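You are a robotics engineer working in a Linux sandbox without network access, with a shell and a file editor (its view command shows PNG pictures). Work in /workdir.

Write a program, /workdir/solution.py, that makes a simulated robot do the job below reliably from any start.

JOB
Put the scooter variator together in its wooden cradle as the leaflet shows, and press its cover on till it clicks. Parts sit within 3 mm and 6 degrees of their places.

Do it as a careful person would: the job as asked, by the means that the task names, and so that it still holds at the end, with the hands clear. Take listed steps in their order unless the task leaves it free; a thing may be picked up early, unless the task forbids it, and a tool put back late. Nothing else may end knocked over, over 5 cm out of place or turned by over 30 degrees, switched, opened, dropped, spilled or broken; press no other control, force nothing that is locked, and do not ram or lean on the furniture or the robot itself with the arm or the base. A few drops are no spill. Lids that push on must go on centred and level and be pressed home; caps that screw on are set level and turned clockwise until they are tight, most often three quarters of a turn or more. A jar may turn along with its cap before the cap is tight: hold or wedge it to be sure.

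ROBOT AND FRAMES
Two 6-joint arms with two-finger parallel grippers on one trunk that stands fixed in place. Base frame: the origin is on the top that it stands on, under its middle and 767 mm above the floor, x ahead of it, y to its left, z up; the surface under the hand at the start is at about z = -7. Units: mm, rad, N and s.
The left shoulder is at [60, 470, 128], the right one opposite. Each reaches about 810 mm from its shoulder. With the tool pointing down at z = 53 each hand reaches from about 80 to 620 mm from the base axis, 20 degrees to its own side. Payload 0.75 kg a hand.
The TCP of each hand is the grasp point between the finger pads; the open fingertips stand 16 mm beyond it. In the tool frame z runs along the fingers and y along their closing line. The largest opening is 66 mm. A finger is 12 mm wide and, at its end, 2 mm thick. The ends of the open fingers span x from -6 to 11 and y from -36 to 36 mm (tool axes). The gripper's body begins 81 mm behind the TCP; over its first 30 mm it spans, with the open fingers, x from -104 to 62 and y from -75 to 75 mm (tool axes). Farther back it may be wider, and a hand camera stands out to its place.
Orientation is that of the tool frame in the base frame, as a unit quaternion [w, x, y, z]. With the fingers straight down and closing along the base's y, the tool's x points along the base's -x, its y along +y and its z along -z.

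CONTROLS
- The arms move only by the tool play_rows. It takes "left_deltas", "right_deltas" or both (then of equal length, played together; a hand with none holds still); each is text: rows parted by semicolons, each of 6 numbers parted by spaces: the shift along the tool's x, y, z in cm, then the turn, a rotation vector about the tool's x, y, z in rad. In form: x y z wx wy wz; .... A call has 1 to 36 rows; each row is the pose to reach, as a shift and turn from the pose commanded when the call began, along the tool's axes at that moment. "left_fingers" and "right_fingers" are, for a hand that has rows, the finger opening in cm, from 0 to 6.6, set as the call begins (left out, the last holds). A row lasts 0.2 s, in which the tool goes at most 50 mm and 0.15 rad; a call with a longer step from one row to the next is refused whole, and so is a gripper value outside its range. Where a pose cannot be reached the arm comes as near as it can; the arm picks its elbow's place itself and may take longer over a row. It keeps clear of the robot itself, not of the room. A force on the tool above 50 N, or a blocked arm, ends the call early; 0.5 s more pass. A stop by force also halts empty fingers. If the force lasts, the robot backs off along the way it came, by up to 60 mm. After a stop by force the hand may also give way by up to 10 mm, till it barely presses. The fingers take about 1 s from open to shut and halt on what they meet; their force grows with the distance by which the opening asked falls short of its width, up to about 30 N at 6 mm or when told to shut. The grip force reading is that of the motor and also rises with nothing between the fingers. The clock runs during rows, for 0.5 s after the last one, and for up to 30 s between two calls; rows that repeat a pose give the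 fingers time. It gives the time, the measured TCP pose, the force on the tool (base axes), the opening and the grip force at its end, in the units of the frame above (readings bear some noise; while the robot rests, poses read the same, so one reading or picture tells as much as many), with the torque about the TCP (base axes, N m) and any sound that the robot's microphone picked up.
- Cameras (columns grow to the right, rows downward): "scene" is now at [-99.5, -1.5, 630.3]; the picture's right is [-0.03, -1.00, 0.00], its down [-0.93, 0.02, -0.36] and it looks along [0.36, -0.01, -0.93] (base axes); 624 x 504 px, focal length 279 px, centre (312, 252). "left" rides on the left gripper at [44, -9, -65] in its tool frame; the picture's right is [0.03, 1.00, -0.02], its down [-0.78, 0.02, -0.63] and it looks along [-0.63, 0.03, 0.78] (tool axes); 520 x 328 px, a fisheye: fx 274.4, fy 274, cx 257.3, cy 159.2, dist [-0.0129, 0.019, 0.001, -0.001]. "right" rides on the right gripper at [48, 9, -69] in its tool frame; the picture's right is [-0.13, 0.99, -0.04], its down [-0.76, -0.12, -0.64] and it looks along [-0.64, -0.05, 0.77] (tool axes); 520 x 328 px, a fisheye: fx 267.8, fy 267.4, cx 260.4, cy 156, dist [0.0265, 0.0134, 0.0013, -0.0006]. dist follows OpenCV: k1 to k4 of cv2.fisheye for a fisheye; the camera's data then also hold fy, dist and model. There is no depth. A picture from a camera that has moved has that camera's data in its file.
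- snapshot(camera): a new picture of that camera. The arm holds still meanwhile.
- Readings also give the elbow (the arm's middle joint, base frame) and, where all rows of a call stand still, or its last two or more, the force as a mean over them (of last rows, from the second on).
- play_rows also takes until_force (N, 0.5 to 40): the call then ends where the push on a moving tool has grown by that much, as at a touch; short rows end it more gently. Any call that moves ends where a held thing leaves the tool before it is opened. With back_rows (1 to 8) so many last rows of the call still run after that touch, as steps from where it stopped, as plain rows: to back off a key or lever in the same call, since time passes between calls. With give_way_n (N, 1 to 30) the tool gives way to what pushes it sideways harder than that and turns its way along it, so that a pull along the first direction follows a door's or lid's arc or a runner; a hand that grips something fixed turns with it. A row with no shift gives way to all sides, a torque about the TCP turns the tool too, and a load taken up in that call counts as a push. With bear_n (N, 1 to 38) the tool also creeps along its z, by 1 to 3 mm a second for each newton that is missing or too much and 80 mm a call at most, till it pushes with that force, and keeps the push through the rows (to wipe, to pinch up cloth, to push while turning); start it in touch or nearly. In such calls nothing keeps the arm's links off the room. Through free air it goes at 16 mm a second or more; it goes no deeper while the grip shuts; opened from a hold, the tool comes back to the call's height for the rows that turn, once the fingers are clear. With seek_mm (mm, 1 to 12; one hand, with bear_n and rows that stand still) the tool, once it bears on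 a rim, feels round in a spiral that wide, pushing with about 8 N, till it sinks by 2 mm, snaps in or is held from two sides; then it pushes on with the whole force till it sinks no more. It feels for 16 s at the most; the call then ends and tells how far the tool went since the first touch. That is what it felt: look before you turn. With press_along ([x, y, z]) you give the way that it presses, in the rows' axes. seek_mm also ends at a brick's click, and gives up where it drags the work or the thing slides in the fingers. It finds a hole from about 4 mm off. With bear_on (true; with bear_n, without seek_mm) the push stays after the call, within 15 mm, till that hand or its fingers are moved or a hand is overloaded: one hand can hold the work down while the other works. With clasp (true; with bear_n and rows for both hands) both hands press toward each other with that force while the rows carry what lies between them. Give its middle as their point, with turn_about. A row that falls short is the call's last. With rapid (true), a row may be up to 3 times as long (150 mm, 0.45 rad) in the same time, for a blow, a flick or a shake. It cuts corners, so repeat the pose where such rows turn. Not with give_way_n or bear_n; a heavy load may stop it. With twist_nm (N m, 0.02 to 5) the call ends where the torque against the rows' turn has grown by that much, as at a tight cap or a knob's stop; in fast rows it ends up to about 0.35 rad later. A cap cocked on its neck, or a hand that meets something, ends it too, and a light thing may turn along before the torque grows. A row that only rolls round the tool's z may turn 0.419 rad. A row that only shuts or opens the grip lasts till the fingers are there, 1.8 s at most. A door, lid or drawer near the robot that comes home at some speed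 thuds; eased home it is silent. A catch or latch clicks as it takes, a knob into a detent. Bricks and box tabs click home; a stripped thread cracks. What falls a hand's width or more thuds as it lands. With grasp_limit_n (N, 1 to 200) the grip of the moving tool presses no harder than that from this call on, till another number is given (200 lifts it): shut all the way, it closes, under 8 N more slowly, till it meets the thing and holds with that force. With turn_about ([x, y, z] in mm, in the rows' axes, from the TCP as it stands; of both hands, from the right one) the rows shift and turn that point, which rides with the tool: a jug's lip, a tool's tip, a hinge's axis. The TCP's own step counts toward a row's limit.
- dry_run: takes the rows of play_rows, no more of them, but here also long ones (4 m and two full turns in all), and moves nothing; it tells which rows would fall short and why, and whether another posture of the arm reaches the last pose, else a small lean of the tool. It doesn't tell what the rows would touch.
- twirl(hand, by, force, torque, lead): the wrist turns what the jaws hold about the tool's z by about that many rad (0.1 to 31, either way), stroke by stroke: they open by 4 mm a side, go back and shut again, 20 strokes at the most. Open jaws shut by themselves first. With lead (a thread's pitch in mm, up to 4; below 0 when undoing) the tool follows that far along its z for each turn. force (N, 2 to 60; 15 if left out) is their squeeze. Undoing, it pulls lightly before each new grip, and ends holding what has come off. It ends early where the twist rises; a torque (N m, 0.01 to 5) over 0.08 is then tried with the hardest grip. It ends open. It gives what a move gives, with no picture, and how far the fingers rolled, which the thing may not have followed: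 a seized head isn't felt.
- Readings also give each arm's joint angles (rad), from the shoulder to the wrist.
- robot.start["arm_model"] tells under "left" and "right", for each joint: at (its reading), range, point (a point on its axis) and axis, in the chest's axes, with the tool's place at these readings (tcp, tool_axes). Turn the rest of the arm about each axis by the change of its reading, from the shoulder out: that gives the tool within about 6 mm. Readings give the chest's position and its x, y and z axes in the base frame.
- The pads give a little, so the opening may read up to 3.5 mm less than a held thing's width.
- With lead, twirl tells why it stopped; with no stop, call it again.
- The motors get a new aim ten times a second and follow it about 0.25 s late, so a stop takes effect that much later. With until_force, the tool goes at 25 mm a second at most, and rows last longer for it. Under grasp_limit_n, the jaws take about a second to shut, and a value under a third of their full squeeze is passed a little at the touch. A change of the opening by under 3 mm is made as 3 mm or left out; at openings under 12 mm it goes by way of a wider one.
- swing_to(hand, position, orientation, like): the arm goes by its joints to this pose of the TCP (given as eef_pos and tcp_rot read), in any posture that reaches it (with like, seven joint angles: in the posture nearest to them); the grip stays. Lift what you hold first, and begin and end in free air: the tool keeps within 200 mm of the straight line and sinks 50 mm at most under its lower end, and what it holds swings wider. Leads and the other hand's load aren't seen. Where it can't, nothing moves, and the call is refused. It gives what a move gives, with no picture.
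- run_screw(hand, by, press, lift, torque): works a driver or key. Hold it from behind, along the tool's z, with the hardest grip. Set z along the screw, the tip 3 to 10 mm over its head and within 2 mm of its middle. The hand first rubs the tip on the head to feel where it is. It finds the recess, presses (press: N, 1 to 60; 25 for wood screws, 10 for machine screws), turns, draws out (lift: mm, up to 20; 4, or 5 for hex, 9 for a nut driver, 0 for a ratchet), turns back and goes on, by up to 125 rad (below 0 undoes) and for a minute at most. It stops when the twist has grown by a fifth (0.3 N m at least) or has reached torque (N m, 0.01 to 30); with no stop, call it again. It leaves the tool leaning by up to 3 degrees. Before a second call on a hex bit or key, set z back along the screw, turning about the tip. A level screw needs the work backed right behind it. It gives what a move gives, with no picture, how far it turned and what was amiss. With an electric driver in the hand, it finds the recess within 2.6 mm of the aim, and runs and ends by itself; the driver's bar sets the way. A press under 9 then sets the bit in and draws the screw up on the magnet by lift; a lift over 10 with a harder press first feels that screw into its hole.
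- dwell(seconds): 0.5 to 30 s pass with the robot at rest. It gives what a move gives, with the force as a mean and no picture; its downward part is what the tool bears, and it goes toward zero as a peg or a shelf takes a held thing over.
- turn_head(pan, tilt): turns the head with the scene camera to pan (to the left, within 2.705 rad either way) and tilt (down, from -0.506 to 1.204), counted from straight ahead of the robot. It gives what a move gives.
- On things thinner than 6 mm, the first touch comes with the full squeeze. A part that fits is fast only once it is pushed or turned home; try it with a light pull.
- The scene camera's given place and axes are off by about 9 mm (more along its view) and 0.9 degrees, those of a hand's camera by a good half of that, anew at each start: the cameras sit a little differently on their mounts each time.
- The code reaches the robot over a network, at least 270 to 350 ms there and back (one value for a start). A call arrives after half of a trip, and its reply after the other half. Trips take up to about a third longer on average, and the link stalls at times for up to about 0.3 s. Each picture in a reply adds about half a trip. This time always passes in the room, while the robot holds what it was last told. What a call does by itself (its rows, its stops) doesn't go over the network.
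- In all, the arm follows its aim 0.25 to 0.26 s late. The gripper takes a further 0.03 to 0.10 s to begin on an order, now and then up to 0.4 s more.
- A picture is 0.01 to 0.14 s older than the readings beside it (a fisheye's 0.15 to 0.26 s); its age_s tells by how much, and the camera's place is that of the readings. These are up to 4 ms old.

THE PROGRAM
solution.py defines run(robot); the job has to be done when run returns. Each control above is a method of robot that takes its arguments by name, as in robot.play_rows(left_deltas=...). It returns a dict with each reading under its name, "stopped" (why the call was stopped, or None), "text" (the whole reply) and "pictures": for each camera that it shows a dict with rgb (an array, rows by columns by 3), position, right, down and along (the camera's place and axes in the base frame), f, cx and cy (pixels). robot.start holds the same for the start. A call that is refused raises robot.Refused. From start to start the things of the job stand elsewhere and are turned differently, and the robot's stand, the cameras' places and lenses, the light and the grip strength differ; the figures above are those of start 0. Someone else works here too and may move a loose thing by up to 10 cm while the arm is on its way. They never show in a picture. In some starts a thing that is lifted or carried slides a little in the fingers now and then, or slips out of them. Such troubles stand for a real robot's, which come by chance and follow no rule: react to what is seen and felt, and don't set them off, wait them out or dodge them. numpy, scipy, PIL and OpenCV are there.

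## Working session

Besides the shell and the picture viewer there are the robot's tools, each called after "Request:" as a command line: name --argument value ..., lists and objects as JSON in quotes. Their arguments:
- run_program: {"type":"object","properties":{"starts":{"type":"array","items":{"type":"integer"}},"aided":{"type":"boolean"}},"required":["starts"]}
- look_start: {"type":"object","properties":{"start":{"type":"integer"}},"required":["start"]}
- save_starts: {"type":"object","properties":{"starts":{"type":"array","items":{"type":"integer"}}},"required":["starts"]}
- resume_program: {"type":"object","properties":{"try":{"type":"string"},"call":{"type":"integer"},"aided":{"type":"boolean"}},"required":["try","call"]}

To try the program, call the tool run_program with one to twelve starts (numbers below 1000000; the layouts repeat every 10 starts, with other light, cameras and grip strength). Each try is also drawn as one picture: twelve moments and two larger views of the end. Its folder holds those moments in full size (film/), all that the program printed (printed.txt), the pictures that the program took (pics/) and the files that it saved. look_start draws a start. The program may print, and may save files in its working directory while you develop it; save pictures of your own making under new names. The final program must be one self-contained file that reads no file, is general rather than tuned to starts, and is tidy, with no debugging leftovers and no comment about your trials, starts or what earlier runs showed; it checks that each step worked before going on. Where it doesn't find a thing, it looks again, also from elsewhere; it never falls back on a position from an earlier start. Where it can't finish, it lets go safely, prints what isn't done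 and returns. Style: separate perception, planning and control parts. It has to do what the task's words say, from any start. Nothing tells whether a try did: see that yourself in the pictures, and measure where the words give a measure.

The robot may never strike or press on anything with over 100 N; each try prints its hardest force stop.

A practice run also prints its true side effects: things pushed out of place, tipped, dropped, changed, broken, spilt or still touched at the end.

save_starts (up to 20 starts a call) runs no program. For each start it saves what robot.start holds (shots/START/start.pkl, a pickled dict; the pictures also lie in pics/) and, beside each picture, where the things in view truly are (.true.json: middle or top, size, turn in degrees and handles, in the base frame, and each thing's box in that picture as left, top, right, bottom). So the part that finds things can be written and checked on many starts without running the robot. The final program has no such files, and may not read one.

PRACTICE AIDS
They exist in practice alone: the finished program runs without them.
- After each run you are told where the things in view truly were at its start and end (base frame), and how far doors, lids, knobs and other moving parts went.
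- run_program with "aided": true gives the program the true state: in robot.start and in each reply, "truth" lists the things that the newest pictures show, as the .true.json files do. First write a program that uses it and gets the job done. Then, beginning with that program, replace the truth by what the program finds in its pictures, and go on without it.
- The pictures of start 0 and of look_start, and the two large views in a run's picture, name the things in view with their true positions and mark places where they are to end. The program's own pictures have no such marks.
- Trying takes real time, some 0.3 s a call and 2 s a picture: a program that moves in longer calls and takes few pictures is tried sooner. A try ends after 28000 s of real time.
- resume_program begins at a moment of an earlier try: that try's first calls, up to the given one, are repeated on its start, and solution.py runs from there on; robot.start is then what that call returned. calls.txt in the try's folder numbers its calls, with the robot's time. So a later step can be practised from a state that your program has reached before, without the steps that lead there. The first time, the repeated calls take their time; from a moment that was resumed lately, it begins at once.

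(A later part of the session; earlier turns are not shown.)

```bash
cd /workdir && cat src/50_plan.py src/55_transfer.py src/60_arm.py src/70_job.py
```

```text
# ======================================================================================
# Planning
# ======================================================================================

WIDE = 66.0                             # the largest finger opening
OPEN_HAND = Fingers(WIDE)
SIGHT_LINE = unit(np.array([-0.52, 0.0, 0.85]))     # from a hand camera, past the fingertips


def hand_pose(tips, yaw, pitch=0.0, roll=0.0):
    """The tool pose with its fingertips at a point; a positive pitch turns the camera downward."""
    return shift(*tips) @ turn(Z, yaw) @ turn(Y, np.pi + pitch) @ turn(X, roll) @ shift(*-Fingers.tips)


def tips_of(pose):
    return apply(pose, Fingers.tips)


def clearance(bench, pose, fingers, ignore=()):
    """The gap between the hand and anything else, less an allowance that grows toward the wrist."""
    allowance = 0.04 * (Fingers.tips[2] - fingers.surface[:, 2])
    return (bench.distance(apply(pose, fingers.surface), ignore) - allowance).min()


def straight(start, goal, step):
    """Poses that take the fingertips along a line, ending with goal."""
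    spin, way = untwist(inverse(start) @ goal)[3:], tips_of(goal) - tips_of(start)
    count = int(max(length(way) / step, length(spin) / min(0.12, step / 100))) + 1
    return [pose_of(start[:3, :3], tips_of(start) + way * k / count) @ turn(spin, k / count)
            @ shift(*-Fingers.tips) for k in range(1, count + 1)]


def crossing(rig, start, goal):
    """Like straight, but the hand turns the way that its joints allow."""
    first, last, way = rig.joints_for(start), rig.joints_for(goal), tips_of(goal) - tips_of(start)
    shares = np.linspace(0, 1, 9)
    spin = max(length(untwist(inverse(a) @ b)[3:]) for a, b in
               itertools.pairwise(rig.tool_pose(first + (last - first) * share) for share in shares))
    shares = np.linspace(0, 1, int(max(length(way) / 30, spin * 8 / 0.135)) + 2)[1:]
    return [pose_of(rig.tool_pose(first + (last - first) * share)[:3, :3], tips_of(start) + way * share)
            @ shift(*-Fingers.tips) for share in shares]


def playable(rig, poses):
    joints = np.array([rig.joints_for(pose) for pose in poses])
    rooms = [rig.chain.room(angles) for angles in joints]
    return min(rooms) >= min(0, rooms[0]) and np.abs(np.diff(joints, axis=0)).max(initial=0) < 0.6


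def plan_route(rig, bench, start, goal, opening, load=None):
    """The lowest safe way up, across and down to goal; load is a held thing, in the tool frame."""
    fingers, top = Fingers(opening), max(tips_of(start)[2], tips_of(goal)[2])

    def gap(pose):
        carried = [bench.distance(apply(pose, load.to_base(load.shape.edges[::3, :3]))).min()] if load else []
        return min([clearance(bench, pose, fingers), *carried])

    best, widest = None, min(1.0, gap(start) - 2)
    for level in (-np.inf, *(top + np.array([-60, -30, 0, 15, 30, 50, 80, 120]))):
        up, over = (shift(z=max(0, level - tips_of(pose)[2])) @ pose for pose in (start, goal))
        across = crossing(rig, up, over)
        route = [*straight(start, up, 20)[:-1], up, *across[:-1], over, *straight(over, goal, 20)]
        if playable(rig, [start, *route]) and (narrowest := min(map(gap, [up, *across]))) > widest:
            best, widest = route, narrowest
        if widest > 7:
            break
    return best


def viewpoint(rig, target, distance, yaw, pitch, roll=0.0):
    """The tool pose from which the camera sees target between the open fingers."""
    rotation = hand_pose((0, 0, 0), yaw, pitch, roll)[:3, :3]
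    return pose_of(rotation, target - rotation @ (rig.mount[:3, 3] * (1, 0, 1) + SIGHT_LINE * distance))


def usable(rig, bench, pose, gap=12):
    return rig.room(pose) > 0.12 and clearance(bench, pose, OPEN_HAND) > gap


def plan_survey(rig, bench, variant=0):
    """Viewpoints that show this hand's side of the bench from many directions."""
    side = np.sign(rig.chain.shoulder[1])
    spots = [(40, 330), (-60, 300), (-170, 240), (-50, 180), (50, 200), (60, 70), (-30, 60), (-160, 110),
             (-140, -20), (-50, 130), (-150, 190), (0, 260), (-110, 280), (70, 320)]
    poses = []
    for index, (x, y) in enumerate(spots):
        target = apply(bench.board.pose, (x, y if side > 0 else -0.8 * y, 0))
        phase = index / (len(spots) - 1)
        wish = np.array([(phase - 0.5) * 4.2 * side * (-1) ** variant, (0.45, 0.0, 0.25)[(index + variant) % 3],
                         (-0.3, 0.3)[index % 2], 215])
        options = wish + grid(np.arange(-1.5, 1.6, 0.25), (0, -0.2, 0.2), (0, -wish[2]), (0, 30))
        for yaw, pitch, roll, distance in options[np.argsort(np.abs(options - wish) @ (1, 2, 2, 0.01))]:
            pose = viewpoint(rig, target, distance, heading(target - rig.chain.shoulder) + yaw, pitch, roll)
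            if usable(rig, bench, pose, 35) and apply(pose, OPEN_HAND.surface)[:, 2].min() > bench.table + 95:
                poses.append(pose)
                break
    return poses


def plan_looks(rig, bench, start, target, count, nearest=135):
    """Viewpoints that show a point from different sides, with little travel between them."""
    options = []
    for distance, yaw, pitch, roll in grid(nearest + np.array([0, 30, 70]), np.arange(12) * 30 * DEG,
                                           (-0.3, 0.0, 0.3, 0.6), (-0.4, 0.0, 0.4)):
        pose = viewpoint(rig, target, distance, yaw, pitch, roll)
        sight = unit(apply(pose, rig.mount[:3, 3]) - target)
        if rig.room(pose) > 0.12 and sight[2] > 0.6:
            options.append((pose, sight, rig.joints_for(pose), distance / 150 + abs(sight[2] - 0.83)))
    poses, sights, joints = [], [], rig.joints_for(start)
    while options and len(poses) < count:
        options.sort(key=lambda option: min([0.8, *(angle_between(option[1], s) for s in sights)])
                     - option[3] - 0.08 * length(option[2] - joints))
        while options:
            pose, sight, reached, _ = options.pop()
            if usable(rig, bench, pose) and bench.distance(target + np.outer(range(25, 120, 5), sight)).min() > 5:
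                poses, sights, joints = [*poses, pose], [*sights, sight], reached
                break
    return poses


HOVER = 32.0        # the height from which parts are looked at, picked up and put down


@dataclass
class Transfer:
    """A way to move a part: the hand, its pose and opening for the grasp, and the part's pose at the end."""
    rig: Rig
    part: Thing
    grasp: np.ndarray
    width: float
    opening: float
    goal: np.ndarray


def grasps(part):
    """Tool poses that pinch a part between opposite sides, with the width between them."""
    for (axis, width), side, pitch in itertools.product(part.shape.grips, (1, -1), range(-40, 49, 8)):
        across = side * part.pose[:3, :3] @ axis
        if abs(across[2]) < 0.35:
            down = unit(across * across[2] - Z)
            rotation = pose_of(np.c_[np.cross(across, down), across, down]) @ turn(Y, pitch * DEG)
            if part.shape is ROLLER:
                tips = part.position - 2.5 * rotation[:3, 2]
            else:
                tips = part.to_base(part.shape.pinch * Z) + (4 * length(rotation[:2, 2]) - 1.4) * Z
            yield shift(*tips) @ rotation @ shift(*-Fingers.tips), width * part.scale


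def strain(rig, pose):
    """How awkward a working pose is: tilted, or near the end of the arm's range."""
    if pose[2, 2] > -0.62 or abs(pose[2, 1]) > 0.35:
        return np.inf
    room = min(rig.room(pose), rig.room(shift(z=1.5 * HOVER) @ pose))
    return 4 * (1 + pose[2, 2]) + 3 * max(0, 0.5 - room) if room > 0.1 else np.inf


def plan_transfer(rigs, bench, part, goals):
    """The easiest way to bring a part to one of the goal poses, or None; the first rig is preferred."""
    @cache
    def hand(opening):
        return Fingers(opening)

    def cramp(pose, opening):
        gap = clearance(bench, pose, hand(opening), [part])
        return 0.3 * max(0, 3 - gap) if gap > 0.6 else np.inf

    best, least = None, np.inf
    starts = [(strain(rig, grasp) + 0.3 * rank, rig, grasp, width)
              for rank, rig in enumerate(rigs) for grasp, width in grasps(part)]
    for cost, rig, grasp, width in sorted(starts, key=lambda start: start[0]):
        if cost >= least:
            break
        more, opening = min((cramp(grasp, width + spare) + 2 / spare, width + spare) for spare in (4.0, 9.0))
        for goal in goals if cost + more < least else ():
            end = goal @ inverse(part.pose) @ grasp
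            total = cost + more + 1.5 * strain(rig, end)
            if total < least and (total := total + cramp(end, width + 3)) < least:
                best, least = Transfer(rig, part, grasp, width, opening, goal), total
    return best


def seat_pose(pulley, seat):
    return pulley.pose @ pose_of(seat[:3, :3], seat[:3, 3] * pulley.scale)


# ======================================================================================
# Control: the arms
# ======================================================================================

class Arm:
    """Moves one hand through true tool poses.

    Friction makes each joint trail its aim by a nearly fixed angle, so the aims lead the wanted
    angles by that much; the leads are learnt from where the joints come to rest.
    """

    def __init__(self, robot, hand):
        self.robot, self.hand, self.rig = robot, hand, Rig(robot.start, hand)
        self.chain = self.rig.chain
        self.sag, self.slack = np.array([0, 12, 6, 0, 0, 0]) / 1000, np.array([2.5, 12, 8, 2, 2.5, 2]) / 1000
        self.read(robot.start)
        self.aim, self.load = self.joints, None

    @property
    def pose(self):
        return self.rig.tool_pose(self.joints)

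    def read(self, reply):
        """Takes in a reply; the joint angles are sharpened with the finer readings of the tool."""
        self.reply, self.opening = reply, reply[f"{self.hand}_gripper_width"]
        joints = np.array(reply[f"{self.hand}_joint angles"])[self.chain.used] * self.chain.signs
        rotation = Rotation.from_quat(np.roll(reply[f"{self.hand}_tcp_rot"], -1)).as_matrix()
        to_tool, noise = inverse(self.chain.forward(joints)), np.repeat([0.1, 0.0007], 3)
        miss = untwist(to_tool @ pose_of(rotation, reply[f"{self.hand}_eef_pos"])) / noise
        nudges = np.eye(6) * 0.0005
        slopes = np.array([untwist(to_tool @ self.chain.forward(joints + nudge)) for nudge in nudges]) / noise
        self.joints = joints + nudges @ np.linalg.solve(slopes @ slopes.T + np.eye(6), slopes @ miss)

    def anchor(self):
        """Commands the present pose outright, so that later rows count from a known pose."""
        self.aim, pose = self.joints, self.chain.forward(self.joints)
        orientation = np.roll(Rotation.from_matrix(pose[:3, :3]).as_quat(), 1)
        self.read(self.robot.swing_to(hand=self.hand, position=pose[:3, 3].tolist(), orientation=orientation.tolist(),
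                                      like=[float(angle) for angle in self.reply[f"{self.hand}_joint angles"]]))

    def play(self, aims, opening=None, **options):
        """Plays joint aims as rows; steps that are too long for one row are divided."""
        rows = []
        for before, after in itertools.pairwise([self.aim, *aims]):
            step = untwist(inverse(self.chain.forward(before)) @ self.chain.forward(after))
            rows += list(np.linspace(before, after, int(max(length(step[:3]) / 48, length(step[3:]) / 0.146)) + 2)[1:])
        if opening is not None:
            options[f"{self.hand}_fingers"] = float(np.clip(opening, 0, WIDE)) / 10
        for batch in np.array_split(rows, (len(rows) + 35) // 36):
            to_tool = inverse(self.chain.forward(self.aim))
            steps = [untwist(to_tool @ self.chain.forward(aim)) / (10, 10, 10, 1, 1, 1) for aim in batch]
            options[f"{self.hand}_deltas"] = "; ".join(" ".join(f"{v:.6f}" for v in step) for step in steps)
            self.read(self.robot.play_rows(**options))
            self.aim = batch[-1]
            if self.reply["stopped"] or "out of reach" in self.reply["text"]:
                reason = self.reply["stopped"] or "a pose was out of reach"
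                self.anchor()
                raise Setback(f"the {self.hand} arm stopped: {reason}")

    def follow(self, poses, opening=None, **options):
        """Goes through poses in free air, a row each."""
        reached, ways, aims = self.joints, np.zeros(6), []
        for pose in poses:
            step = self.rig.joints_for(pose) - reached
            moving = np.abs(step) > 0.001
            reached, ways = reached + step * moving, np.where(moving, np.sign(step), ways)
            aims.append(reached - self.sag + ways * self.slack)
        self.play(aims + aims[-1:], opening, **options)
        miss = np.clip(self.joints - reached, -0.012, 0.012) * np.abs(ways)
        self.sag += miss * (0.1, 0.5, 0.4, 0.1, 0.1, 0.1)
        self.slack = np.maximum(self.slack - 0.1 * miss * ways, 0)

    def nudge(self, move, **options):
        """Shifts the command; unlike a change of its orientation, that hardly shakes the hand."""
        self.play([self.chain.solve(shift(*move) @ self.chain.forward(self.aim))], **options)

    def creep(self, point, goal, step=2.5, push=3.0):
        """Lowers a point of the tool frame to goal in small steps, steering it along the plumb line.

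        Ends early when the command has gone push mm deeper than the hand; returns the height left.
        """
        outward = turn(Z, self.joints[0])[:3, 0]
        axes = np.array([outward, np.cross(Z, outward), Z])
        miss, lost = axes @ (apply(self.pose, point) - goal), 0.0
        side, level = np.sign(self.aim[0] - self.joints[0]), miss[2]
        while miss[2] > 0.5 and lost < push:
            stride = min(step, max(level, 0))
            level -= stride
            sideways = -0.6 * miss[1] * (abs(miss[1]) > 0.25)
            if sideways * side < 0:
                side, sideways = -side, sideways - side
            sink = np.clip(0.6 * (miss[2] - level) + 0.4 * stride, 1.1, 1.3 * step)
            self.nudge(axes.T @ np.clip((-0.35 * miss[0], sideways, -sink), -10, 10))
            before, miss = miss[2], axes @ (apply(self.pose, point) - goal)
            lost = max(0.0, lost + sink - 1.5 * (before - miss[2]))
            LOG('      creep',miss,'sink %.1f lost %.1f'%(sink,lost),self.reply[self.hand+'_wrist_force'])
        return miss[2]

    def set_fingers(self, opening, **options):
        self.play([self.aim], opening, **options)

    def look(self):
        picture = self.robot.snapshot(camera=self.hand)["pictures"][self.hand]
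        return View(picture, self.rig, self.joints, self.opening)


# ======================================================================================
# Control: the job
# ======================================================================================

class Job:
    def __init__(self, robot):
        self.robot, self.bench = robot, None
        self.arms = {hand: Arm(robot, hand) for hand in HANDS}
        self.arm = self.arms["left"]

    @property
    def rigs(self):
        return sorted((arm.rig for arm in self.arms.values()), key=lambda rig: rig is not self.arm.rig)

    # ---- getting about

    def travel(self, goal, opening=None):
        arm = self.arm
        route = plan_route(arm.rig, self.bench, arm.pose, goal, max(arm.opening, opening or 0), arm.load)
        if route is None:
            raise Setback(f"the {arm.hand} hand found no free way")
        arm.follow(route, opening)

    def park(self):
        self.travel(hand_pose(self.arm.chain.shoulder + (230, 0, 45), 0), WIDE)

    def use(self, hand):
        if hand != self.arm.hand:
            self.park()
            self.arm = self.arms[hand]

    def look_from(self, poses):
        views = []
        for pose in poses:
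            try:
                self.travel(pose, WIDE)
                views.append(self.arm.look())
            except Setback as setback:
                LOG(setback)
        return views

    # ---- finding things

    def survey(self, variant=0):
        views = []
        for hand in reversed(HANDS):
            self.use(hand)
            views += self.look_from(plan_survey(self.arm.rig, self.bench, variant))
        return views

    def prepare(self):
        board = find_board([View(self.robot.start["pictures"]["scene"])], 5.0)
        self.bench = Bench(board, [rig.chain.shoulder for rig in self.rigs])
        for arm in self.arms.values():
            arm.anchor()
        views = self.survey()
        calibrate(views, self.bench)
        measure_board(self.bench, views)
        self.bench.pulley = find_pulley(self.bench, views)
        take_stock(self.bench, views)
        pulley = self.bench.pulley
        self.bench.pulley = fit(pulley, self.look_at(pulley.position, 3), (1, 1, 1, 0.005, 0.005, 0.02))
        LOG('pulley',untwist(inverse(pulley.pose)@self.bench.pulley.pose)*K6,self.bench.pulley.match,len(self.bench.loose))

    def look_at(self, point, count, nearest=135):
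        return self.look_from(plan_looks(self.arm.rig, self.bench, self.arm.pose, point, count, nearest))

    # ---- moving things

    def pick(self, move):
        self.use(move.rig.hand)
        arm, bench = self.arm, self.bench
        self.travel(shift(z=HOVER) @ move.grasp, move.opening)
        view = arm.look()
        part = fit(move.part, [view], (2, 2, 0.3, 0, 0, 0.1), blockers=bench.others(move.part))
        LOG('  hover',untwist(inverse(move.part.pose)@part.pose)*K6,'%.2f'%part.match);SHOW('hover',view,part)
        if part.match < FOUND:
            raise Setback(f"the {part.shape.name} is no longer where it was")
        grasp = part.pose @ inverse(move.part.pose) @ move.grasp
        arm.follow(straight(arm.pose, shift(z=12) @ grasp, 7))
        arm.creep(Fingers.tips, tips_of(grasp), 4)
        before = arm.pose
        arm.set_fingers(0)
        LOG('  grip',arm.opening,move.width,arm.reply[arm.hand+'_finger_force'],untwist(inverse(before)@arm.pose)*K6)
        bench.loose.remove(move.part)
        if not -5 < arm.opening - move.width < 1.5:
            raise Setback(f"the fingers missed the {part.shape.name}")
        hold = inverse(grasp) @ part.pose
        hold[[0, 2], 3] = apply(inverse(arm.pose), part.position)[[0, 2]]
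        arm.load = part.at(hold)
        arm.follow(straight(arm.pose, shift(z=20) @ arm.pose, 7))

    def place(self, move):
        arm, bench = self.arm, self.bench
        self.travel(shift(z=HOVER) @ move.goal @ inverse(arm.load.pose))
        view = arm.look()
        held = fit(arm.load.at(arm.pose @ arm.load.pose), [view], (1, 0.3, 1, 0.02, 0.1, 0.02), axes=arm.pose[:3, :3])
        pulley = fit(bench.pulley, [view], (1, 1, 0.1, 0, 0, 0.02), blockers=[held, *bench.fitted])
        LOG('  held',(held.position-apply(arm.pose,arm.load.position))@arm.pose[:3,:3],untwist(inverse(arm.pose)@held.pose@inverse(arm.load.pose))[3:]/DEG,'%.2f'%held.match,'pulley',pulley.position-bench.pulley.position,'%.2f'%(untwist(inverse(bench.pulley.pose)@pulley.pose)[5]/DEG),'%.2f'%pulley.match)
        SHOW('held',view,held,pulley,*bench.fitted)
        goal = pulley.pose @ inverse(bench.pulley.pose) @ move.goal
        arm.load = held.at(inverse(arm.pose) @ held.pose)
        arm.follow(straight(arm.pose, shift(z=22) @ goal @ inverse(arm.load.pose), 5))
        left = arm.creep(arm.load.position, goal[:3, 3])
        SHOW('down',arm.look(),arm.load.at(arm.pose@arm.load.pose),pulley,*bench.fitted)
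        arm.load = None
        arm.set_fingers(move.width + 3)
        arm.follow(straight(arm.pose, shift(z=HOVER + 10) @ arm.pose, 7))
        view = arm.look()
        part = fit(held.at(goal), [view], (3, 3, 3, 0.05, 0.05, 0.1), (8, 6, 4, 3, 2, 1.5), blockers=[pulley, *bench.fitted])
        LOG('  placed left %.1f'%left,REL(bench.pulley,part),'%.2f'%part.match,TRUTH(part.shape.name));SHOW('placed',view,part,pulley,*bench.fitted)
        return part

    def fit_all(self, shape):
        bench = self.bench
        for seat in shape.seats[sum(part.shape is shape for part in bench.fitted):]:
            goals = [shift(z=3 * (shape is ROLLER)) @ seat_pose(bench.pulley, seat) @ twin for twin in shape.twins]
            part = next(part for part in bench.loose if part.shape is shape)
            move = plan_transfer(self.rigs, bench, part, goals)
            LOG(shape.name,part.position,DESCRIBE(move))
            self.pick(move)
            bench.fitted.append(self.place(move))
            CHECKPOINT(self)

    def run(self):
        if self.bench is None:
            self.prepare()
            CHECKPOINT(self)
        for shape in (ROLLER, PLATE, SLIDE, COVER):
            self.fit_all(shape)
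        self.park()


def run(robot):
    RESUME(robot).run()
```

```bash
cd /workdir && cat src/30_calibration.py dev/hooks.py dev/lib.py dev/build.sh dev/resume.sh
```

```text
# ======================================================================================
# Perception: calibrating the arms and their cameras
# ======================================================================================

class Rig:
    """An arm's kinematics and camera mount, with corrections to what the robot tells of them."""
    likely_errors = np.r_[0.03, 0.01, 0.01, 0.03, 0.03, 0.03,       # zeros of the joints
                          4.0, 4.0, 4.0, 0.008, 0.008, 0.008,       # shift and turn of the camera
                          2.0, 2.0, 2.0, 0.003, 0.003,              # shift and tilt of the shoulder
                          0.005, 0.005, 0.005]                      # bending under the arm's weight

    def __init__(self, start, hand):
        self.hand, self.chain = hand, Chain(start, hand)
        self.told_mount = inverse(self.chain.start_pose) @ told_camera_pose(start["pictures"][hand])
        self.adjust(np.zeros_like(self.likely_errors))

    def adjust(self, errors, stand=np.eye(4)):
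        shoulder = shift(*self.chain.shoulder)
        self.errors = errors
        self.mount = shift(*errors[6:9]) @ self.told_mount @ turn(errors[9:12], 1.0)
        self.base = stand @ shoulder @ twist([*errors[12:17], 0]) @ inverse(shoulder)

    def offsets(self, joints):
        upper, fore, hand = np.sin(np.cumsum(joints[[1, 2, 4]]) + (0.2, 0, 0))
        shoulder, elbow, wrist = self.errors[17:] * (1.4 * upper + fore + 0.3 * hand - 1.2, fore + 0.3 * hand - 0.9, hand)
        return self.errors[:6] + (0, shoulder, elbow, 0, wrist, 0)

    def tool_pose(self, joints):
        return self.base @ self.chain.forward(joints + self.offsets(joints))

    def joints_for(self, pose):
        joints = self.chain.solve(inverse(self.base) @ pose)
        return joints - self.offsets(joints - self.errors[:6])

    def room(self, pose):
        return self.chain.room(self.joints_for(pose))


def sight_fingers(views):
    """Finds the fingers in the mean of one hand's pictures, and moves its camera mount to suit.

    Returns a function that gives the misses on the fingers' outline with the present mount.
    """
    rig, first = views[0].rig, views[0]
    picture = dict(first.picture, rgb=np.mean([view.rgb for view in views], 0).astype(np.uint8))
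    mean = View(picture, rig, first.joints, np.median([view.opening for view in views]))
    mean.clear = np.ones_like(mean.clear)
    steps = np.arange(-14, 14.1, 1.0)
    fingers = sweep([Thing(Fingers(mean.opening), mean.tool)], [mean], grid(steps, steps, steps[::2]), 2.0)[0]
    fingers = fit(fingers, [mean], (5, 5, 5, 0.01, 0.01, 0.01), (8, 6, 4, 3, 2, 1.5))
    if fingers.match < 0.5:
        raise Unfinished(f"the {rig.hand} camera doesn't show its fingers")
    points, pixels, normals, _ = visible_edges(fingers, mean)
    points, mount = fingers.to_own(points), inverse(fingers.pose) @ mean.camera
    rig.adjust(np.r_[rig.errors[:6], (mount - rig.told_mount)[:3, 3],
                     untwist(inverse(rig.told_mount) @ mount)[3:], rig.errors[12:]])
    return lambda: ((mean.lens.project(apply(inverse(rig.mount), points)) - pixels) * normals).sum(1)


def patch_shift(window, patch):
    """Where a patch lies in a window, from its middle; None without a good and sharp match."""
    scores = cv2.matchTemplate(window, patch, cv2.TM_CCOEFF_NORMED)
    _, best, _, (x, y) = cv2.minMaxLoc(scores)
    if best < 0.8 or min(x, y) == 0 or max(x, y) == len(scores) - 1:
        return None
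    near = scores[y - 1:y + 2, x - 1:x + 2].astype(float)
    cross = (near[2, 2] + near[0, 0] - near[0, 2] - near[2, 0]) / 4
    curve = np.array([[near[1, 0] + near[1, 2] - 2 * best, cross], [cross, near[0, 1] + near[2, 1] - 2 * best]])
    if np.linalg.eigvalsh(curve)[1] > -0.025:
        return None
    slope = (near[1, 2] - near[1, 0]) / 2, (near[2, 1] - near[0, 1]) / 2
    return (x, y) - np.linalg.solve(curve, slope) - len(scores) // 2


class Marks:
    """Stains, corners and other marks on the ground, each seen in several views."""
    half = 11

    def __init__(self, views, ground, reach, count):
        """ground is a map of points; marks are sought within reach cells, count of them a view."""
        maps = [self.flattened(view, ground) for view in views]
        wide, tracks = self.half + reach, []
        fresh = np.zeros(ground.shape[:2], np.uint8)
        fresh[wide:-wide, wide:-wide] = 1
        for own, (image, valid) in enumerate(maps):
            corners = cv2.goodFeaturesToTrack(np.tanh(image / 6), count, 0.02, self.half,
                                              mask=valid & fresh, blockSize=11)
            for x, y in [] if corners is None else corners[:, 0].astype(int):
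                patch = image[y - self.half:y + self.half + 1, x - self.half:x + self.half + 1]
                track = [(own, x, y)]
                for other, (rival, usable) in enumerate(maps):
                    if other != own and usable[y, x]:
                        step = patch_shift(rival[y - wide:y + wide + 1, x - wide:x + wide + 1], patch)
                        if step is not None and usable[round(y + step[1]), round(x + step[0])]:
                            track.append((other, x + step[0], y + step[1]))
                if len(track) >= 3:
                    tracks.append(track)
                    cv2.circle(fresh, (x, y), 4, 0, -1)
        if len(tracks) < 20:
            raise Unfinished("the hand cameras show too few marks to calibrate the arms")
        sightings, sizes = np.vstack(tracks), [len(track) for track in tracks]
        self.views, self.seer = views, sightings[:, 0].astype(int)
        self.mark, self.firsts = np.repeat(np.arange(len(tracks)), sizes), np.cumsum([0, *sizes[:-1]])
        points = np.stack([ndimage.map_coordinates(ground[..., k], sightings.T[:0:-1], order=1)
                           for k in range(3)], 1)
        cameras = np.array([view.camera for view in views])[self.seer]
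        self.sights = np.einsum("nij,ni->nj", cameras[:, :3, :3], points - cameras[:, :3, 3])
        self.trust = np.ones(len(points))

    def flattened(self, view, ground):
        """The view's fine detail laid on the ground, and where that is fit for matching."""
        pixels, sight = view.project(ground), view.eye - ground
        valid = (sample(view.clear, pixels) > 0.99) & (sight[..., 2] > 0.5 * length(sight))
        image = sample(blur(view.rgb.mean(2), 0.5), pixels)
        kernel = np.ones((2 * self.half + 5,) * 2)
        return blur(image, 0.8) - blur(image, 4), cv2.erode(valid.astype(np.uint8), kernel, borderValue=0)

    def triangulate(self):
        """The marks' places, how unsure their heights are, and each sighting's miss in pixels."""
        for view in self.views:
            view.place()
        cameras, focal = np.array([view.camera for view in self.views])[self.seer], self.views[0].lens.focal[0]
        eyes, rays = cameras[:, :3, 3], np.einsum("nij,nj->ni", cameras[:, :3, :3], unit(self.sights))
        pulls = np.eye(3) - rays[:, :, None] * rays[:, None]
        pulls *= ((self.trust * focal / length(self.sights)) ** 2)[:, None, None]
        spread = np.linalg.inv(np.add.reduceat(pulls, self.firsts) + 1e-12 * np.eye(3))
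        points = (spread @ np.add.reduceat(pulls @ eyes[..., None], self.firsts))[..., 0]
        return points, np.sqrt(spread[:, 2, 2] + 1), np.cross(rays, unit(points[self.mark] - eyes)) * focal


def calibrate(views, bench):
    """Finds the rigs' errors, the stand's tilt and the table's height, such that all views agree."""
    rigs = list(dict.fromkeys(view.rig for view in views))
    finger_misses = [sight_fingers([view for view in views if view.rig is rig]) for rig in rigs]
    state = np.r_[np.hstack([rig.errors / Rig.likely_errors for rig in rigs]), 0, 0, bench.table]

    def adopt(state):
        for rig, errors in zip(rigs, state[:-3].reshape(len(rigs), -1)):
            rig.adjust(errors * Rig.likely_errors, turn((*state[-3:-1], 0), 0.01))
        for view in views:
            view.place()
        bench.table = state[-1]

    def misses(state, marks, on_table, noise):
        adopt(state)
        points, _, sighted = marks.triangulate()
        return np.r_[(sighted * marks.trust[:, None]).ravel(), (points[:, 2] - bench.table) * on_table,
                     np.hstack([miss() for miss in finger_misses]) * 0.7, state[:-1] * noise]

    for cell, reach, count, noises in ((1.6, 24, 25, (8, 4, 2, 1)), (0.9, 6, 40, (1, 0.5, 0.3)),
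                                       (0.7, 3, 60, (0.3, 0.25, 0.25))):
        adopt(state)
        marks = Marks(views, bench.ground(cell), reach, count)
        for noise in noises:
            for _ in range(3):
                points, unsure, sighted = marks.triangulate()
                marks.trust = 1 / np.hypot(1, length(sighted) / noise)
            rise = (points[:, 2] - bench.table) / unsure
            terms = marks, (bench.off_board(points) > 15) / unsure / (1 + (rise / noise / 1.5) ** 2), noise
            now = misses(state, *terms)
            slopes = [(misses(state + nudge, *terms) - now) * 1000 for nudge in np.eye(len(state)) / 1000]
            state = state - np.linalg.lstsq(np.transpose(slopes), now, rcond=None)[0]
            adopt(state)
    if np.median(length(marks.triangulate()[2])) > 1.0:
        raise Unfinished("the arms could not be calibrated")



# ---------------------------------------------------------------- dev hooks
import pickle as _pk, time as _tm, traceback as _tb, os as _os, sys as _sys
np.set_printoptions(precision=2,suppress=True,linewidth=190)
cv2.setNumThreads(1)
_LOG=[None];_R=[None]
def LOG(*a):
    if _LOG[0] is None: _LOG[0]=open('log.txt','a',buffering=1)
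    r=_R[0];print('[%d %.0f]'%(r.n,r.t) if r else '',*a,file=_LOG[0])
class _Rec:
    def __init__(s,robot):
        s._r=robot;s.start=robot.start;s.Refused=robot.Refused;s.n=0;s.t=0;s.truth=robot.start.get('truth')
        s.f=open('log.pkl','wb') if type(robot).__name__!='Replay' else None;s.put(('start',{},robot.start));_R[0]=s
    def put(s,x):
        if s.f: _pk.dump(x,s.f);s.f.flush()
    def __getattr__(s,name):
        def call(**k):
            try: r=getattr(s._r,name)(**k)
            except s.Refused as e: s.put((name,k,str(e)));s.n+=1;LOG('REFUSED',name,e);raise
            s.n+=1;s.t=r.get('time_s',s.t);s.put((name,k,r))
            if r.get('truth'): s.truth=r['truth']
            odd=[l for l in r['text'].split('\n') if l and not l.startswith(('time_s','left_','right_','chest','head pan','left joints','right joints'))]
            if name!='snapshot' and (r.get('stopped') or odd): LOG('!!',name,r.get('stopped'),odd)
            return r
        return call
K6=np.repeat([1,1/DEG],3)
_SH={s.name:s for s in (PULLEY,ROLLER,PLATE,SLIDE,COVER)}
def SHOW(tag,view,*things):
    _os.makedirs('show',exist_ok=True);t=things[0];u=view.project(t.position);half=max(55,(t.shape.girth+10)*275/length(view.eye-t.position));s=200/half
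    M=np.array([[s,0,200-s*u[0]],[0,s,200-s*u[1]]]);im=cv2.warpAffine(view.rgb[...,::-1].copy(),M,(400,400),flags=cv2.INTER_CUBIC)
    for th,col in zip(things[:2],((0,0,255),(0,255,0))):
        for p in visible_edges(th,view,[o for o in things if o is not th])[1][::2 if th.shape is SLIDE else 1]:
            q=M@[p[0],p[1],1];cv2.circle(im,(int(q[0]*16),int(q[1]*16)),14,col,-1,cv2.LINE_AA,4)
    cv2.putText(im,'%d %s'%(_R[0].n,tag),(3,15),0,.5,(0,255,255),1);cv2.imwrite('show/%04d_%s.jpg'%(_R[0].n,tag),im)
def REL(pulley,part):
    p=inverse(pulley.pose)@part.pose;a=heading(p[:3,3])
    return 'r %.2f a %.1f z %.2f yaw %.1f tilt %.1f'%(length(p[:2,3])/pulley.scale,a/DEG,p[2,3]/pulley.scale,(heading(p[:,1])/DEG-90),np.arcsin(p[2,1] if part.shape is ROLLER else length(p[:2,2]))/DEG)
def TRUTH(name):
    T=_R[0].truth or [];P=[t for t in T if 'pulley' in t['name']]
    if P: _R[0].pulley=P[0]
    P=vars(_R[0]).get('pulley');out='truth'
    for t in T if P else ():
        d=np.subtract(t.get('centre',(0,0,0)),P['centre'])
        if name in t['name'] and length(d[:2])<50: out+=' (r%.1f a%.0f z%.0f y%.0f t%s)'%(length(d[:2]),wrap(heading(d)/DEG-P['yaw']-30,360),d[2]-9.5,wrap(t['yaw']-P['yaw']-30,360),t.get('tilt'))
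    return out+(' pyaw %s'%P['yaw'] if P else '')
def DESCRIBE(m):
    if m is None: return None
    f=lambda p:'yaw %.0f pitch %.0f room %.2f'%(heading(p[:,1])/DEG-90,np.arcsin(p[2,0])/DEG,m.rig.room(p))
    return '%s %s -> %s w %.1f/%.1f'%(m.rig.hand,f(m.grasp),f(m.goal@inverse(m.part.pose)@m.grasp),m.width,m.opening)
def _enc(x):
    if isinstance(x,Thing): return ('T',getattr(x.shape,'name','board' if x.shape is BOARD else None),x.shape.bulk,x.pose,x.scale,x.match)
    return [_enc(y) for y in x] if isinstance(x,list) else x
def _dec(x):
    if isinstance(x,tuple) and x[0]=='T': return Thing(dict(_SH,board=BOARD).get(x[1]) or Shape(*x[2]),*x[3:])
    return [_dec(y) for y in x] if isinstance(x,list) else x
def CHECKPOINT(job):
    r=_R[0];_os.makedirs('ck',exist_ok=True)
    d=dict(start={k:(v if k!='pictures' else {h:dict(p,rgb=p['rgb'][:2,:2]) for h,p in v.items()}) for k,v in r.start.items()},hand=job.arm.hand,bench={k:_enc(v) for k,v in vars(job.bench).items()},
        arms={h:({k:_enc(v) for k,v in vars(a).items() if k not in('robot','rig','chain')},{k:vars(a.rig)[k] for k in('errors','mount','base')}) for h,a in job.arms.items()})
    _pk.dump(d,open('ck/%d.pkl'%r.n,'wb'));LOG('CHECKPOINT')
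def RESUME(robot):
    d=globals().get('_STATE')
    if not d: return Job(robot)
    import base64;d=_pk.loads(base64.b64decode(d));robot.start=d['start'];robot.n=globals()['_N'];job=Job(robot)
    job.bench=Bench.__new__(Bench);vars(job.bench).update({k:_dec(v) for k,v in d['bench'].items()});job.arm=job.arms[d['hand']]
    for h,(a,g) in d['arms'].items(): vars(job.arms[h]).update({k:_dec(v) for k,v in a.items()});vars(job.arms[h].rig).update(g)
    return job
_run=run
def run(robot):
    t=_tm.process_time()
    try: _run(_Rec(robot))
    except Exception:
        LOG(_tb.format_exc());print('EXC',_tb.format_exc()[-300:])
    LOG('end; cpu',round(_tm.process_time()-t))
import glob,pickle,time,sys,json,os
sys.path.insert(0,'/workdir/dev')
for _f in sorted(glob.glob('/workdir/src/*.py')): exec(compile(open(_f).read(),_f,'exec'))
np.set_printoptions(precision=2,suppress=True,linewidth=190)
cv2.setNumThreads(1)
from mont import *
def truth_of(s):
    T={}
    for f in glob.glob(f'/workdir/shots/{s}/pics/*.true.json'):
        d=json.load(open(f));d=d if isinstance(d,list) else d.get('things',d)
        for t in d:T[(t['name'],tuple(t.get('centre',t.get('top',()))))]=t
    return list(T.values())
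def calls(run):
    f=open(run+'/log.pkl','rb');L=[]
    try:
        while 1:L.append(pickle.load(f))
    except Exception: return L
RUNS=['007_start20','011_start21','011_start23','011_start24','011_start26','011_start28']
def survey(r,cal=True):
    V,st=pickle.load(open(f'/workdir/runs/{r}/survey.pkl','rb'))
    rigs={h:Rig(st,h) for h in HANDS}
    bench=Bench(find_board([View(st['pictures']['scene'])],5),[g.chain.shoulder for g in rigs.values()])
    if cal:
        e,bench.table=pickle.load(open(f'/workdir/runs/{r}/cal.pkl','rb'))
        for h in HANDS: vars(rigs[h]).update(e[h])
    return [View(p,rigs[h],j,o) for h,p,j,o in V],bench,rigs,st
RUNS+=['012_start%d'%s for s in (31,32,33,34,35,36,38,39,50,53,60)]
def named(st,n): return [t for t in st['truth'] if n in t['name']]
def par(f,items):
    import multiprocessing as mp
    with mp.get_context('fork').Pool(2) as p: return p.map(f,items,1)

def save_cal(path,rigs,bench): pickle.dump(({h:{k:vars(rigs[h])[k] for k in ('errors','mount','base')} for h in HANDS},bench.table),open(path,'wb'))
def LOG(*a): pass
def align(things,st):
    """rigid transform own frame -> truth frame from the things"""
    A=[];B=[]
    for t in things:
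        c=t.to_base((0,0,{PULLEY:-9.5,COVER:14.35,PLATE:5.75}.get(t.shape,0)));TT=np.array([x['centre'] for x in named(st,t.shape.name)])
        if len(TT) and length(c-TT).min()<9: A.append(c);B.append(TT[length(c-TT).argmin()])
    A=np.array(A);B=np.array(B);R=Rotation.align_vectors(B-B.mean(0),A-A.mean(0))[0].as_matrix()
    T=pose_of(R,B.mean(0)-R@A.mean(0));return T,apply(T,A)-B
#!/bin/bash
# build.sh [main file] : dev build with hooks
cd /workdir; cat src/*.py "$@" dev/hooks.py > solution.py
#!/bin/bash
# resume.sh RUN CALL [x.py]: dev build that starts from a checkpoint
cd /workdir; r=$1; n=$2; shift 2; dev/build.sh "$@"; echo "_N=$n;_STATE='$(base64 -w0 runs/$r/ck/$n.pkl)'" >> solution.py
```

```bash
cd /workdir && grep -v -E "cand|creep" runs/013_start45/log.txt | cut -c1-260 | head -60; echo; grep -v -E "cand|creep" runs/013_start48/log.txt | cut -c1-260 | sed -n 1,45p; ls runs/013_start45 runs/013_start45/show runs/013_start45/ck runs/013_start48/ck
```

```text
[66 138] pulley [-0.13 -0.19 -0.96 -0.05  0.14 -0.2 ] 0.7786763939336732 11
[66 138] CHECKPOINT
[66 138] roller [201.14 113.16  15.13] left yaw -108 pitch 0 room 0.79 -> yaw -89 pitch 10 room 0.67 w 14.0/23.0
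[68 146]   hover [ 0.27 -0.47  0.23 -0.   -0.    0.51] 0.93
[74 153]   grip 13.3 14.001357969056091 32.8 [ 0.31 -0.04  0.73  0.07  0.09 -0.01]
[77 157]   held [-0.06 -0.06  0.44] [ 0.08 -0.   -0.05] 0.91 pulley [ 0.37 -0.67 -0.04] -0.07 0.81
[92 175]   placed left -1.4 r 26.07 a 30.7 z 3.89 yaw 30.4 tilt 2.3 0.89 truth (r26.0 a151 z-8 y150 t90) pyaw -89.0
[92 175] CHECKPOINT
[92 175] roller [228.74 264.89  15.09] left yaw -3 pitch 16 room 0.89 -> yaw -209 pitch 16 room 0.63 w 14.0/23.0
[94 180]   hover [-0.13 -0.15  0.22 -0.    0.    0.36] 0.94
[100 188]   grip 13.3 14.001357969056091 33.2 [ 0.07  0.11  0.35 -0.07  0.06 -0.07]
[103 197]   held [ 0.23  0.13 -0.05] [-0.05 -0.    0.09] 0.93 pulley [ 0.11 -0.42 -0.03] -0.02 0.90
[117 213]   placed left -0.9 r 24.31 a 90.6 z -5.37 yaw -89.7 tilt 1.7 0.90 truth (r26.0 a150 z-8 y149 t90) (r26.4 a-151 z-8 y-150 t90) pyaw -88.0
[117 213] CHECKPOINT
[117 213] roller [199.56  43.62  15.09] left yaw -103 pitch 0 room 0.78 -> yaw -149 pitch -0 room 0.71 w 14.0/23.0
[119 218]   hover [ 0.05 -0.13  0.22 -0.   -0.   -0.5 ] 0.93
[124 225]   grip 13.3 14.001357969056091 32.6 [ 0.04  0.02  0.15 -0.02 -0.06  0.12]
[127 230]   held [0.06 0.04 2.29] [ 0.25  0.01 -0.  ] 0.91 pulley [ 0.32 -0.66  0.02] 0.96 0.91
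[142 246]   placed left -1.1 r 23.46 a 152.9 z -3.49 yaw -35.3 tilt -3.0 0.78 truth (r26.0 a149 z-8 y150 t90) (r26.4 a-150 z-8 y-151 t90) (r26.1 a-89 z-8 y-91 t90) pyaw -89.0
[142 246] CHECKPOINT
[142 246] roller [229.94 166.83  14.62] left yaw -180 pitch -8 room 0.79 -> yaw -89 pitch 2 room 0.60 w 14.0/23.0
[144 250]   hover [ 0.26 -0.27  0.16 -0.   -0.    0.99] 0.88
[149 256]   grip 13.3 14.001357969056091 33.6 [-0.2   0.03  0.29 -0.11 -0.07  0.08]
[152 262]   held [-0.68  0.14  1.3 ] [ 0.02 -0.    0.41] 0.89 pulley [-0.03 -0.02 -0.05] 0.25 0.87
[166 278]   placed left -0.6 r 23.89 a -147.7 z -5.50 yaw 23.3 tilt -5.6 0.73 truth (r26.0 a149 z-8 y150 t90) (r26.0 a-29 z-8 y151 t90) (r26.4 a-150 z-8 y-151 t90) (r26.1 a-89 z-8 y-91 t90) pyaw -89.0
[166 278] CHECKPOINT
[166 278] roller [288.8  168.03  14.77] left yaw -268 pitch 0 room 0.54 -> yaw -29 pitch 0 room 0.63 w 14.0/23.0
[168 285]   hover [-0.19  0.08  0.22 -0.    0.04 -1.52] 0.93
[174 293]   grip 13.3 14.001357969056091 32.5 [-0.72  0.09  1.24 -0.15 -0.17  0.  ]
[176 299] !! play_rows stopped in row 13 (left hand): the held thing left the tool; the commanded pose is now the measured one ['stopped in row 13 (left hand): the held thing left the tool; the commanded pose is now the measured one']
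[177 300] Traceback (most recent call last):
  File "solution.py", line 1570, in run
    try: _run(_Rec(robot))
         ~~~~^^^^^^^^^^^^^
  File "solution.py", line 1499, in run
    RESUME(robot).run()
    ~~~~~~~~~~~~~~~~~^^
  File "solution.py", line 1494, in run
    self.fit_all(shape)
    ~~~~~~~~~~~~^^^^^^^
  File "solution.py", line 1486, in fit_all
    bench.fitted.append(self.place(move))
                        ~~~~~~~~~~^^^^^^
  File "solution.py", line 1459, in place
    self.travel(shift(z=HOVER) @ move.goal @ inverse(arm.load.pose))
    ~~~~~~~~~~~^^^^^^^^^^^^^^^^^^^^^^^^^^^^^^^^^^^^^^^^^^^^^^^^^^^^^
  File "solution.py", line 1386, in travel
    arm.follow(route, opening)
    ~~~~~~~~~~^^^^^^^^^^^^^^^^
  File "solution.py", line 1326, in follow
    self.play(aims + aims[-1:], opening, **options)
    ~~~~~~~~~^^^^^^^^^^^^^^^^^^^^^^^^^^^^^^^^^^^^^^
  File "solution.py", line 1316, in play
    raise Setback(f"the {self.hand} arm stopped: {reason}")
<run_path>.Setback: the left arm stopped: stopped in row 13 (left hand): the held thing left the tool; the commanded pose is now the measured one

[177 300] end; cpu 27

[66 145] pulley [ 0.11 -0.04 -0.05 -0.1   0.58 -0.06] 0.7925249850786265 11
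[66 145] CHECKPOINT
[66 145] roller [214.3  268.84  15.99] left yaw -187 pitch 0 room 0.65 -> yaw -83 pitch 10 room 0.69 w 13.7/22.7
[68 150]   hover [-0.31  0.1   0.18 -0.    0.01 -0.51] 0.94
[74 158]   grip 13.0 13.707968525815986 32.9 [ 0.09  0.12  0.12  0.22  0.33 -0.14]
[77 164]   held [-0.34 -0.06  0.6 ] [ 0.09  0.01 -0.18] 0.88 pulley [ 0.15 -0.13 -0.05] -0.03 0.81
[90 179]   placed left 0.2 r 26.56 a 32.6 z 6.73 yaw -149.0 tilt -1.5 0.87 truth (r25.2 a150 z-8 y149 t90) pyaw -83.0
[90 179] CHECKPOINT
[90 179] roller [224.43 205.35  14.85] left yaw -5 pitch 16 room 0.89 -> yaw -203 pitch 16 room 0.66 w 13.7/22.7
[92 184]   hover [ 0.2   0.12  0.14 -0.   -0.    0.15] 0.92
[98 192]   grip 13.0 13.707968525815986 33.3 [0.38 0.37 0.78 0.05 0.04 0.02]
[101 201]   held [ 0.03 -0.01  1.72] [-0.04  0.   -0.06] 0.88 pulley [-0.27 -0.32 -0.01] 0.07 0.91
[115 217]   placed left 0.0 r 22.90 a 90.6 z -2.37 yaw -263.2 tilt -4.0 0.76 truth (r25.2 a150 z-8 y149 t90) (r24.7 a-148 z-8 y29 t90) pyaw -83.0
[115 217] CHECKPOINT
[115 217] roller [151.53 247.3   16.17] left yaw 44 pitch -8 room 0.70 -> yaw 37 pitch -8 room 0.70 w 13.7/22.7
[117 226]   hover [-0.2   0.2   0.16 -0.   -0.   -0.5 ] 0.94
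[122 233]   grip 13.0 13.707968525815986 33.4 [-0.05  0.18  0.45 -0.1  -0.06  0.  ]
[125 238]   held [-0.11 -0.03  0.41] [-0.01  0.02 -0.05] 0.84 pulley [-0.13 -0.63  0.01] 0.34 0.78
[139 253]   placed left -1.1 r 33.50 a 150.6 z 5.81 yaw -29.9 tilt -1.8 0.73 truth (r25.0 a-89 z-8 y-91 t90) (r25.1 a149 z-8 y151 t90) (r26.0 a-149 z-8 y30 t90) pyaw -84.0
[139 253] CHECKPOINT
[139 253] roller [187.18 203.52  15.3 ] left yaw -84 pitch 0 room 0.66 -> yaw -83 pitch -0 room 0.66 w 13.7/22.7
[141 259]   hover [ 0.57  0.18  0.13  0.   -0.    1.45] 0.90
[147 267]   grip 13.0 13.707968525815986 32.9 [0.26 0.52 0.16 0.   0.03 0.09]
[150 272]   held [ 0.25 -0.09 -0.39] [-0.21 -0.    0.31] 0.90 pulley [ 0.3  -0.21  0.01] -0.18 0.05
[163 286]   placed left 0.3 r 23.56 a -150.6 z -1.14 yaw 29.3 tilt -1.1 0.45 truth (r25.0 a-89 z-8 y-92 t90) (r24.1 a149 z-8 y150 t90) (r25.1 a-149 z-8 y30 t90) pyaw -84.0
[163 286] CHECKPOINT
[163 286] roller [250.68 163.3   15.54] left yaw -167 pitch -8 room 0.77 -> yaw -23 pitch 2 room 0.65 w 13.7/22.7
[165 291]   hover [ 1.18  1.56  0.03  0.    0.09 -3.42] 0.01
[165 291] Traceback (most recent call last):
  File "solution.py", line 1570, in run
    try: _run(_Rec(robot))
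         ~~~~^^^^^^^^^^^^^
  File "solution.py", line 1499, in run
    RESUME(robot).run()
    ~~~~~~~~~~~~~~~~~^^
  File "solution.py", line 1494, in run
    self.fit_all(shape)
    ~~~~~~~~~~~~^^^^^^^
  File "solution.py", line 1485, in fit_all
    self.pick(move)
    ~~~~~~~~~^^^^^^
  File "solution.py", line 1442, in pick
    raise Setback(f"the {part.shape.name} is no longer where it was")
<run_path>.Setback: the roller is no longer where it was

runs/013_start45:
calls.txt
ck
film
film.png
log.pkl
log.txt
pics
printed.txt
show
solution.py

runs/013_start45/ck:
117.pkl
142.pkl
166.pkl
66.pkl
92.pkl

runs/013_start45/show:
0068_hover.jpg
0077_held.jpg
0089_down.jpg
0092_placed.jpg
0094_hover.jpg
0103_held.jpg
0114_down.jpg
0117_placed.jpg
0119_hover.jpg
0127_held.jpg
0139_down.jpg
0142_placed.jpg
0144_hover.jpg
0152_held.jpg
0163_down.jpg
0166_placed.jpg
0168_hover.jpg

runs/013_start48/ck:
115.pkl
139.pkl
163.pkl
66.pkl
90.pkl
```

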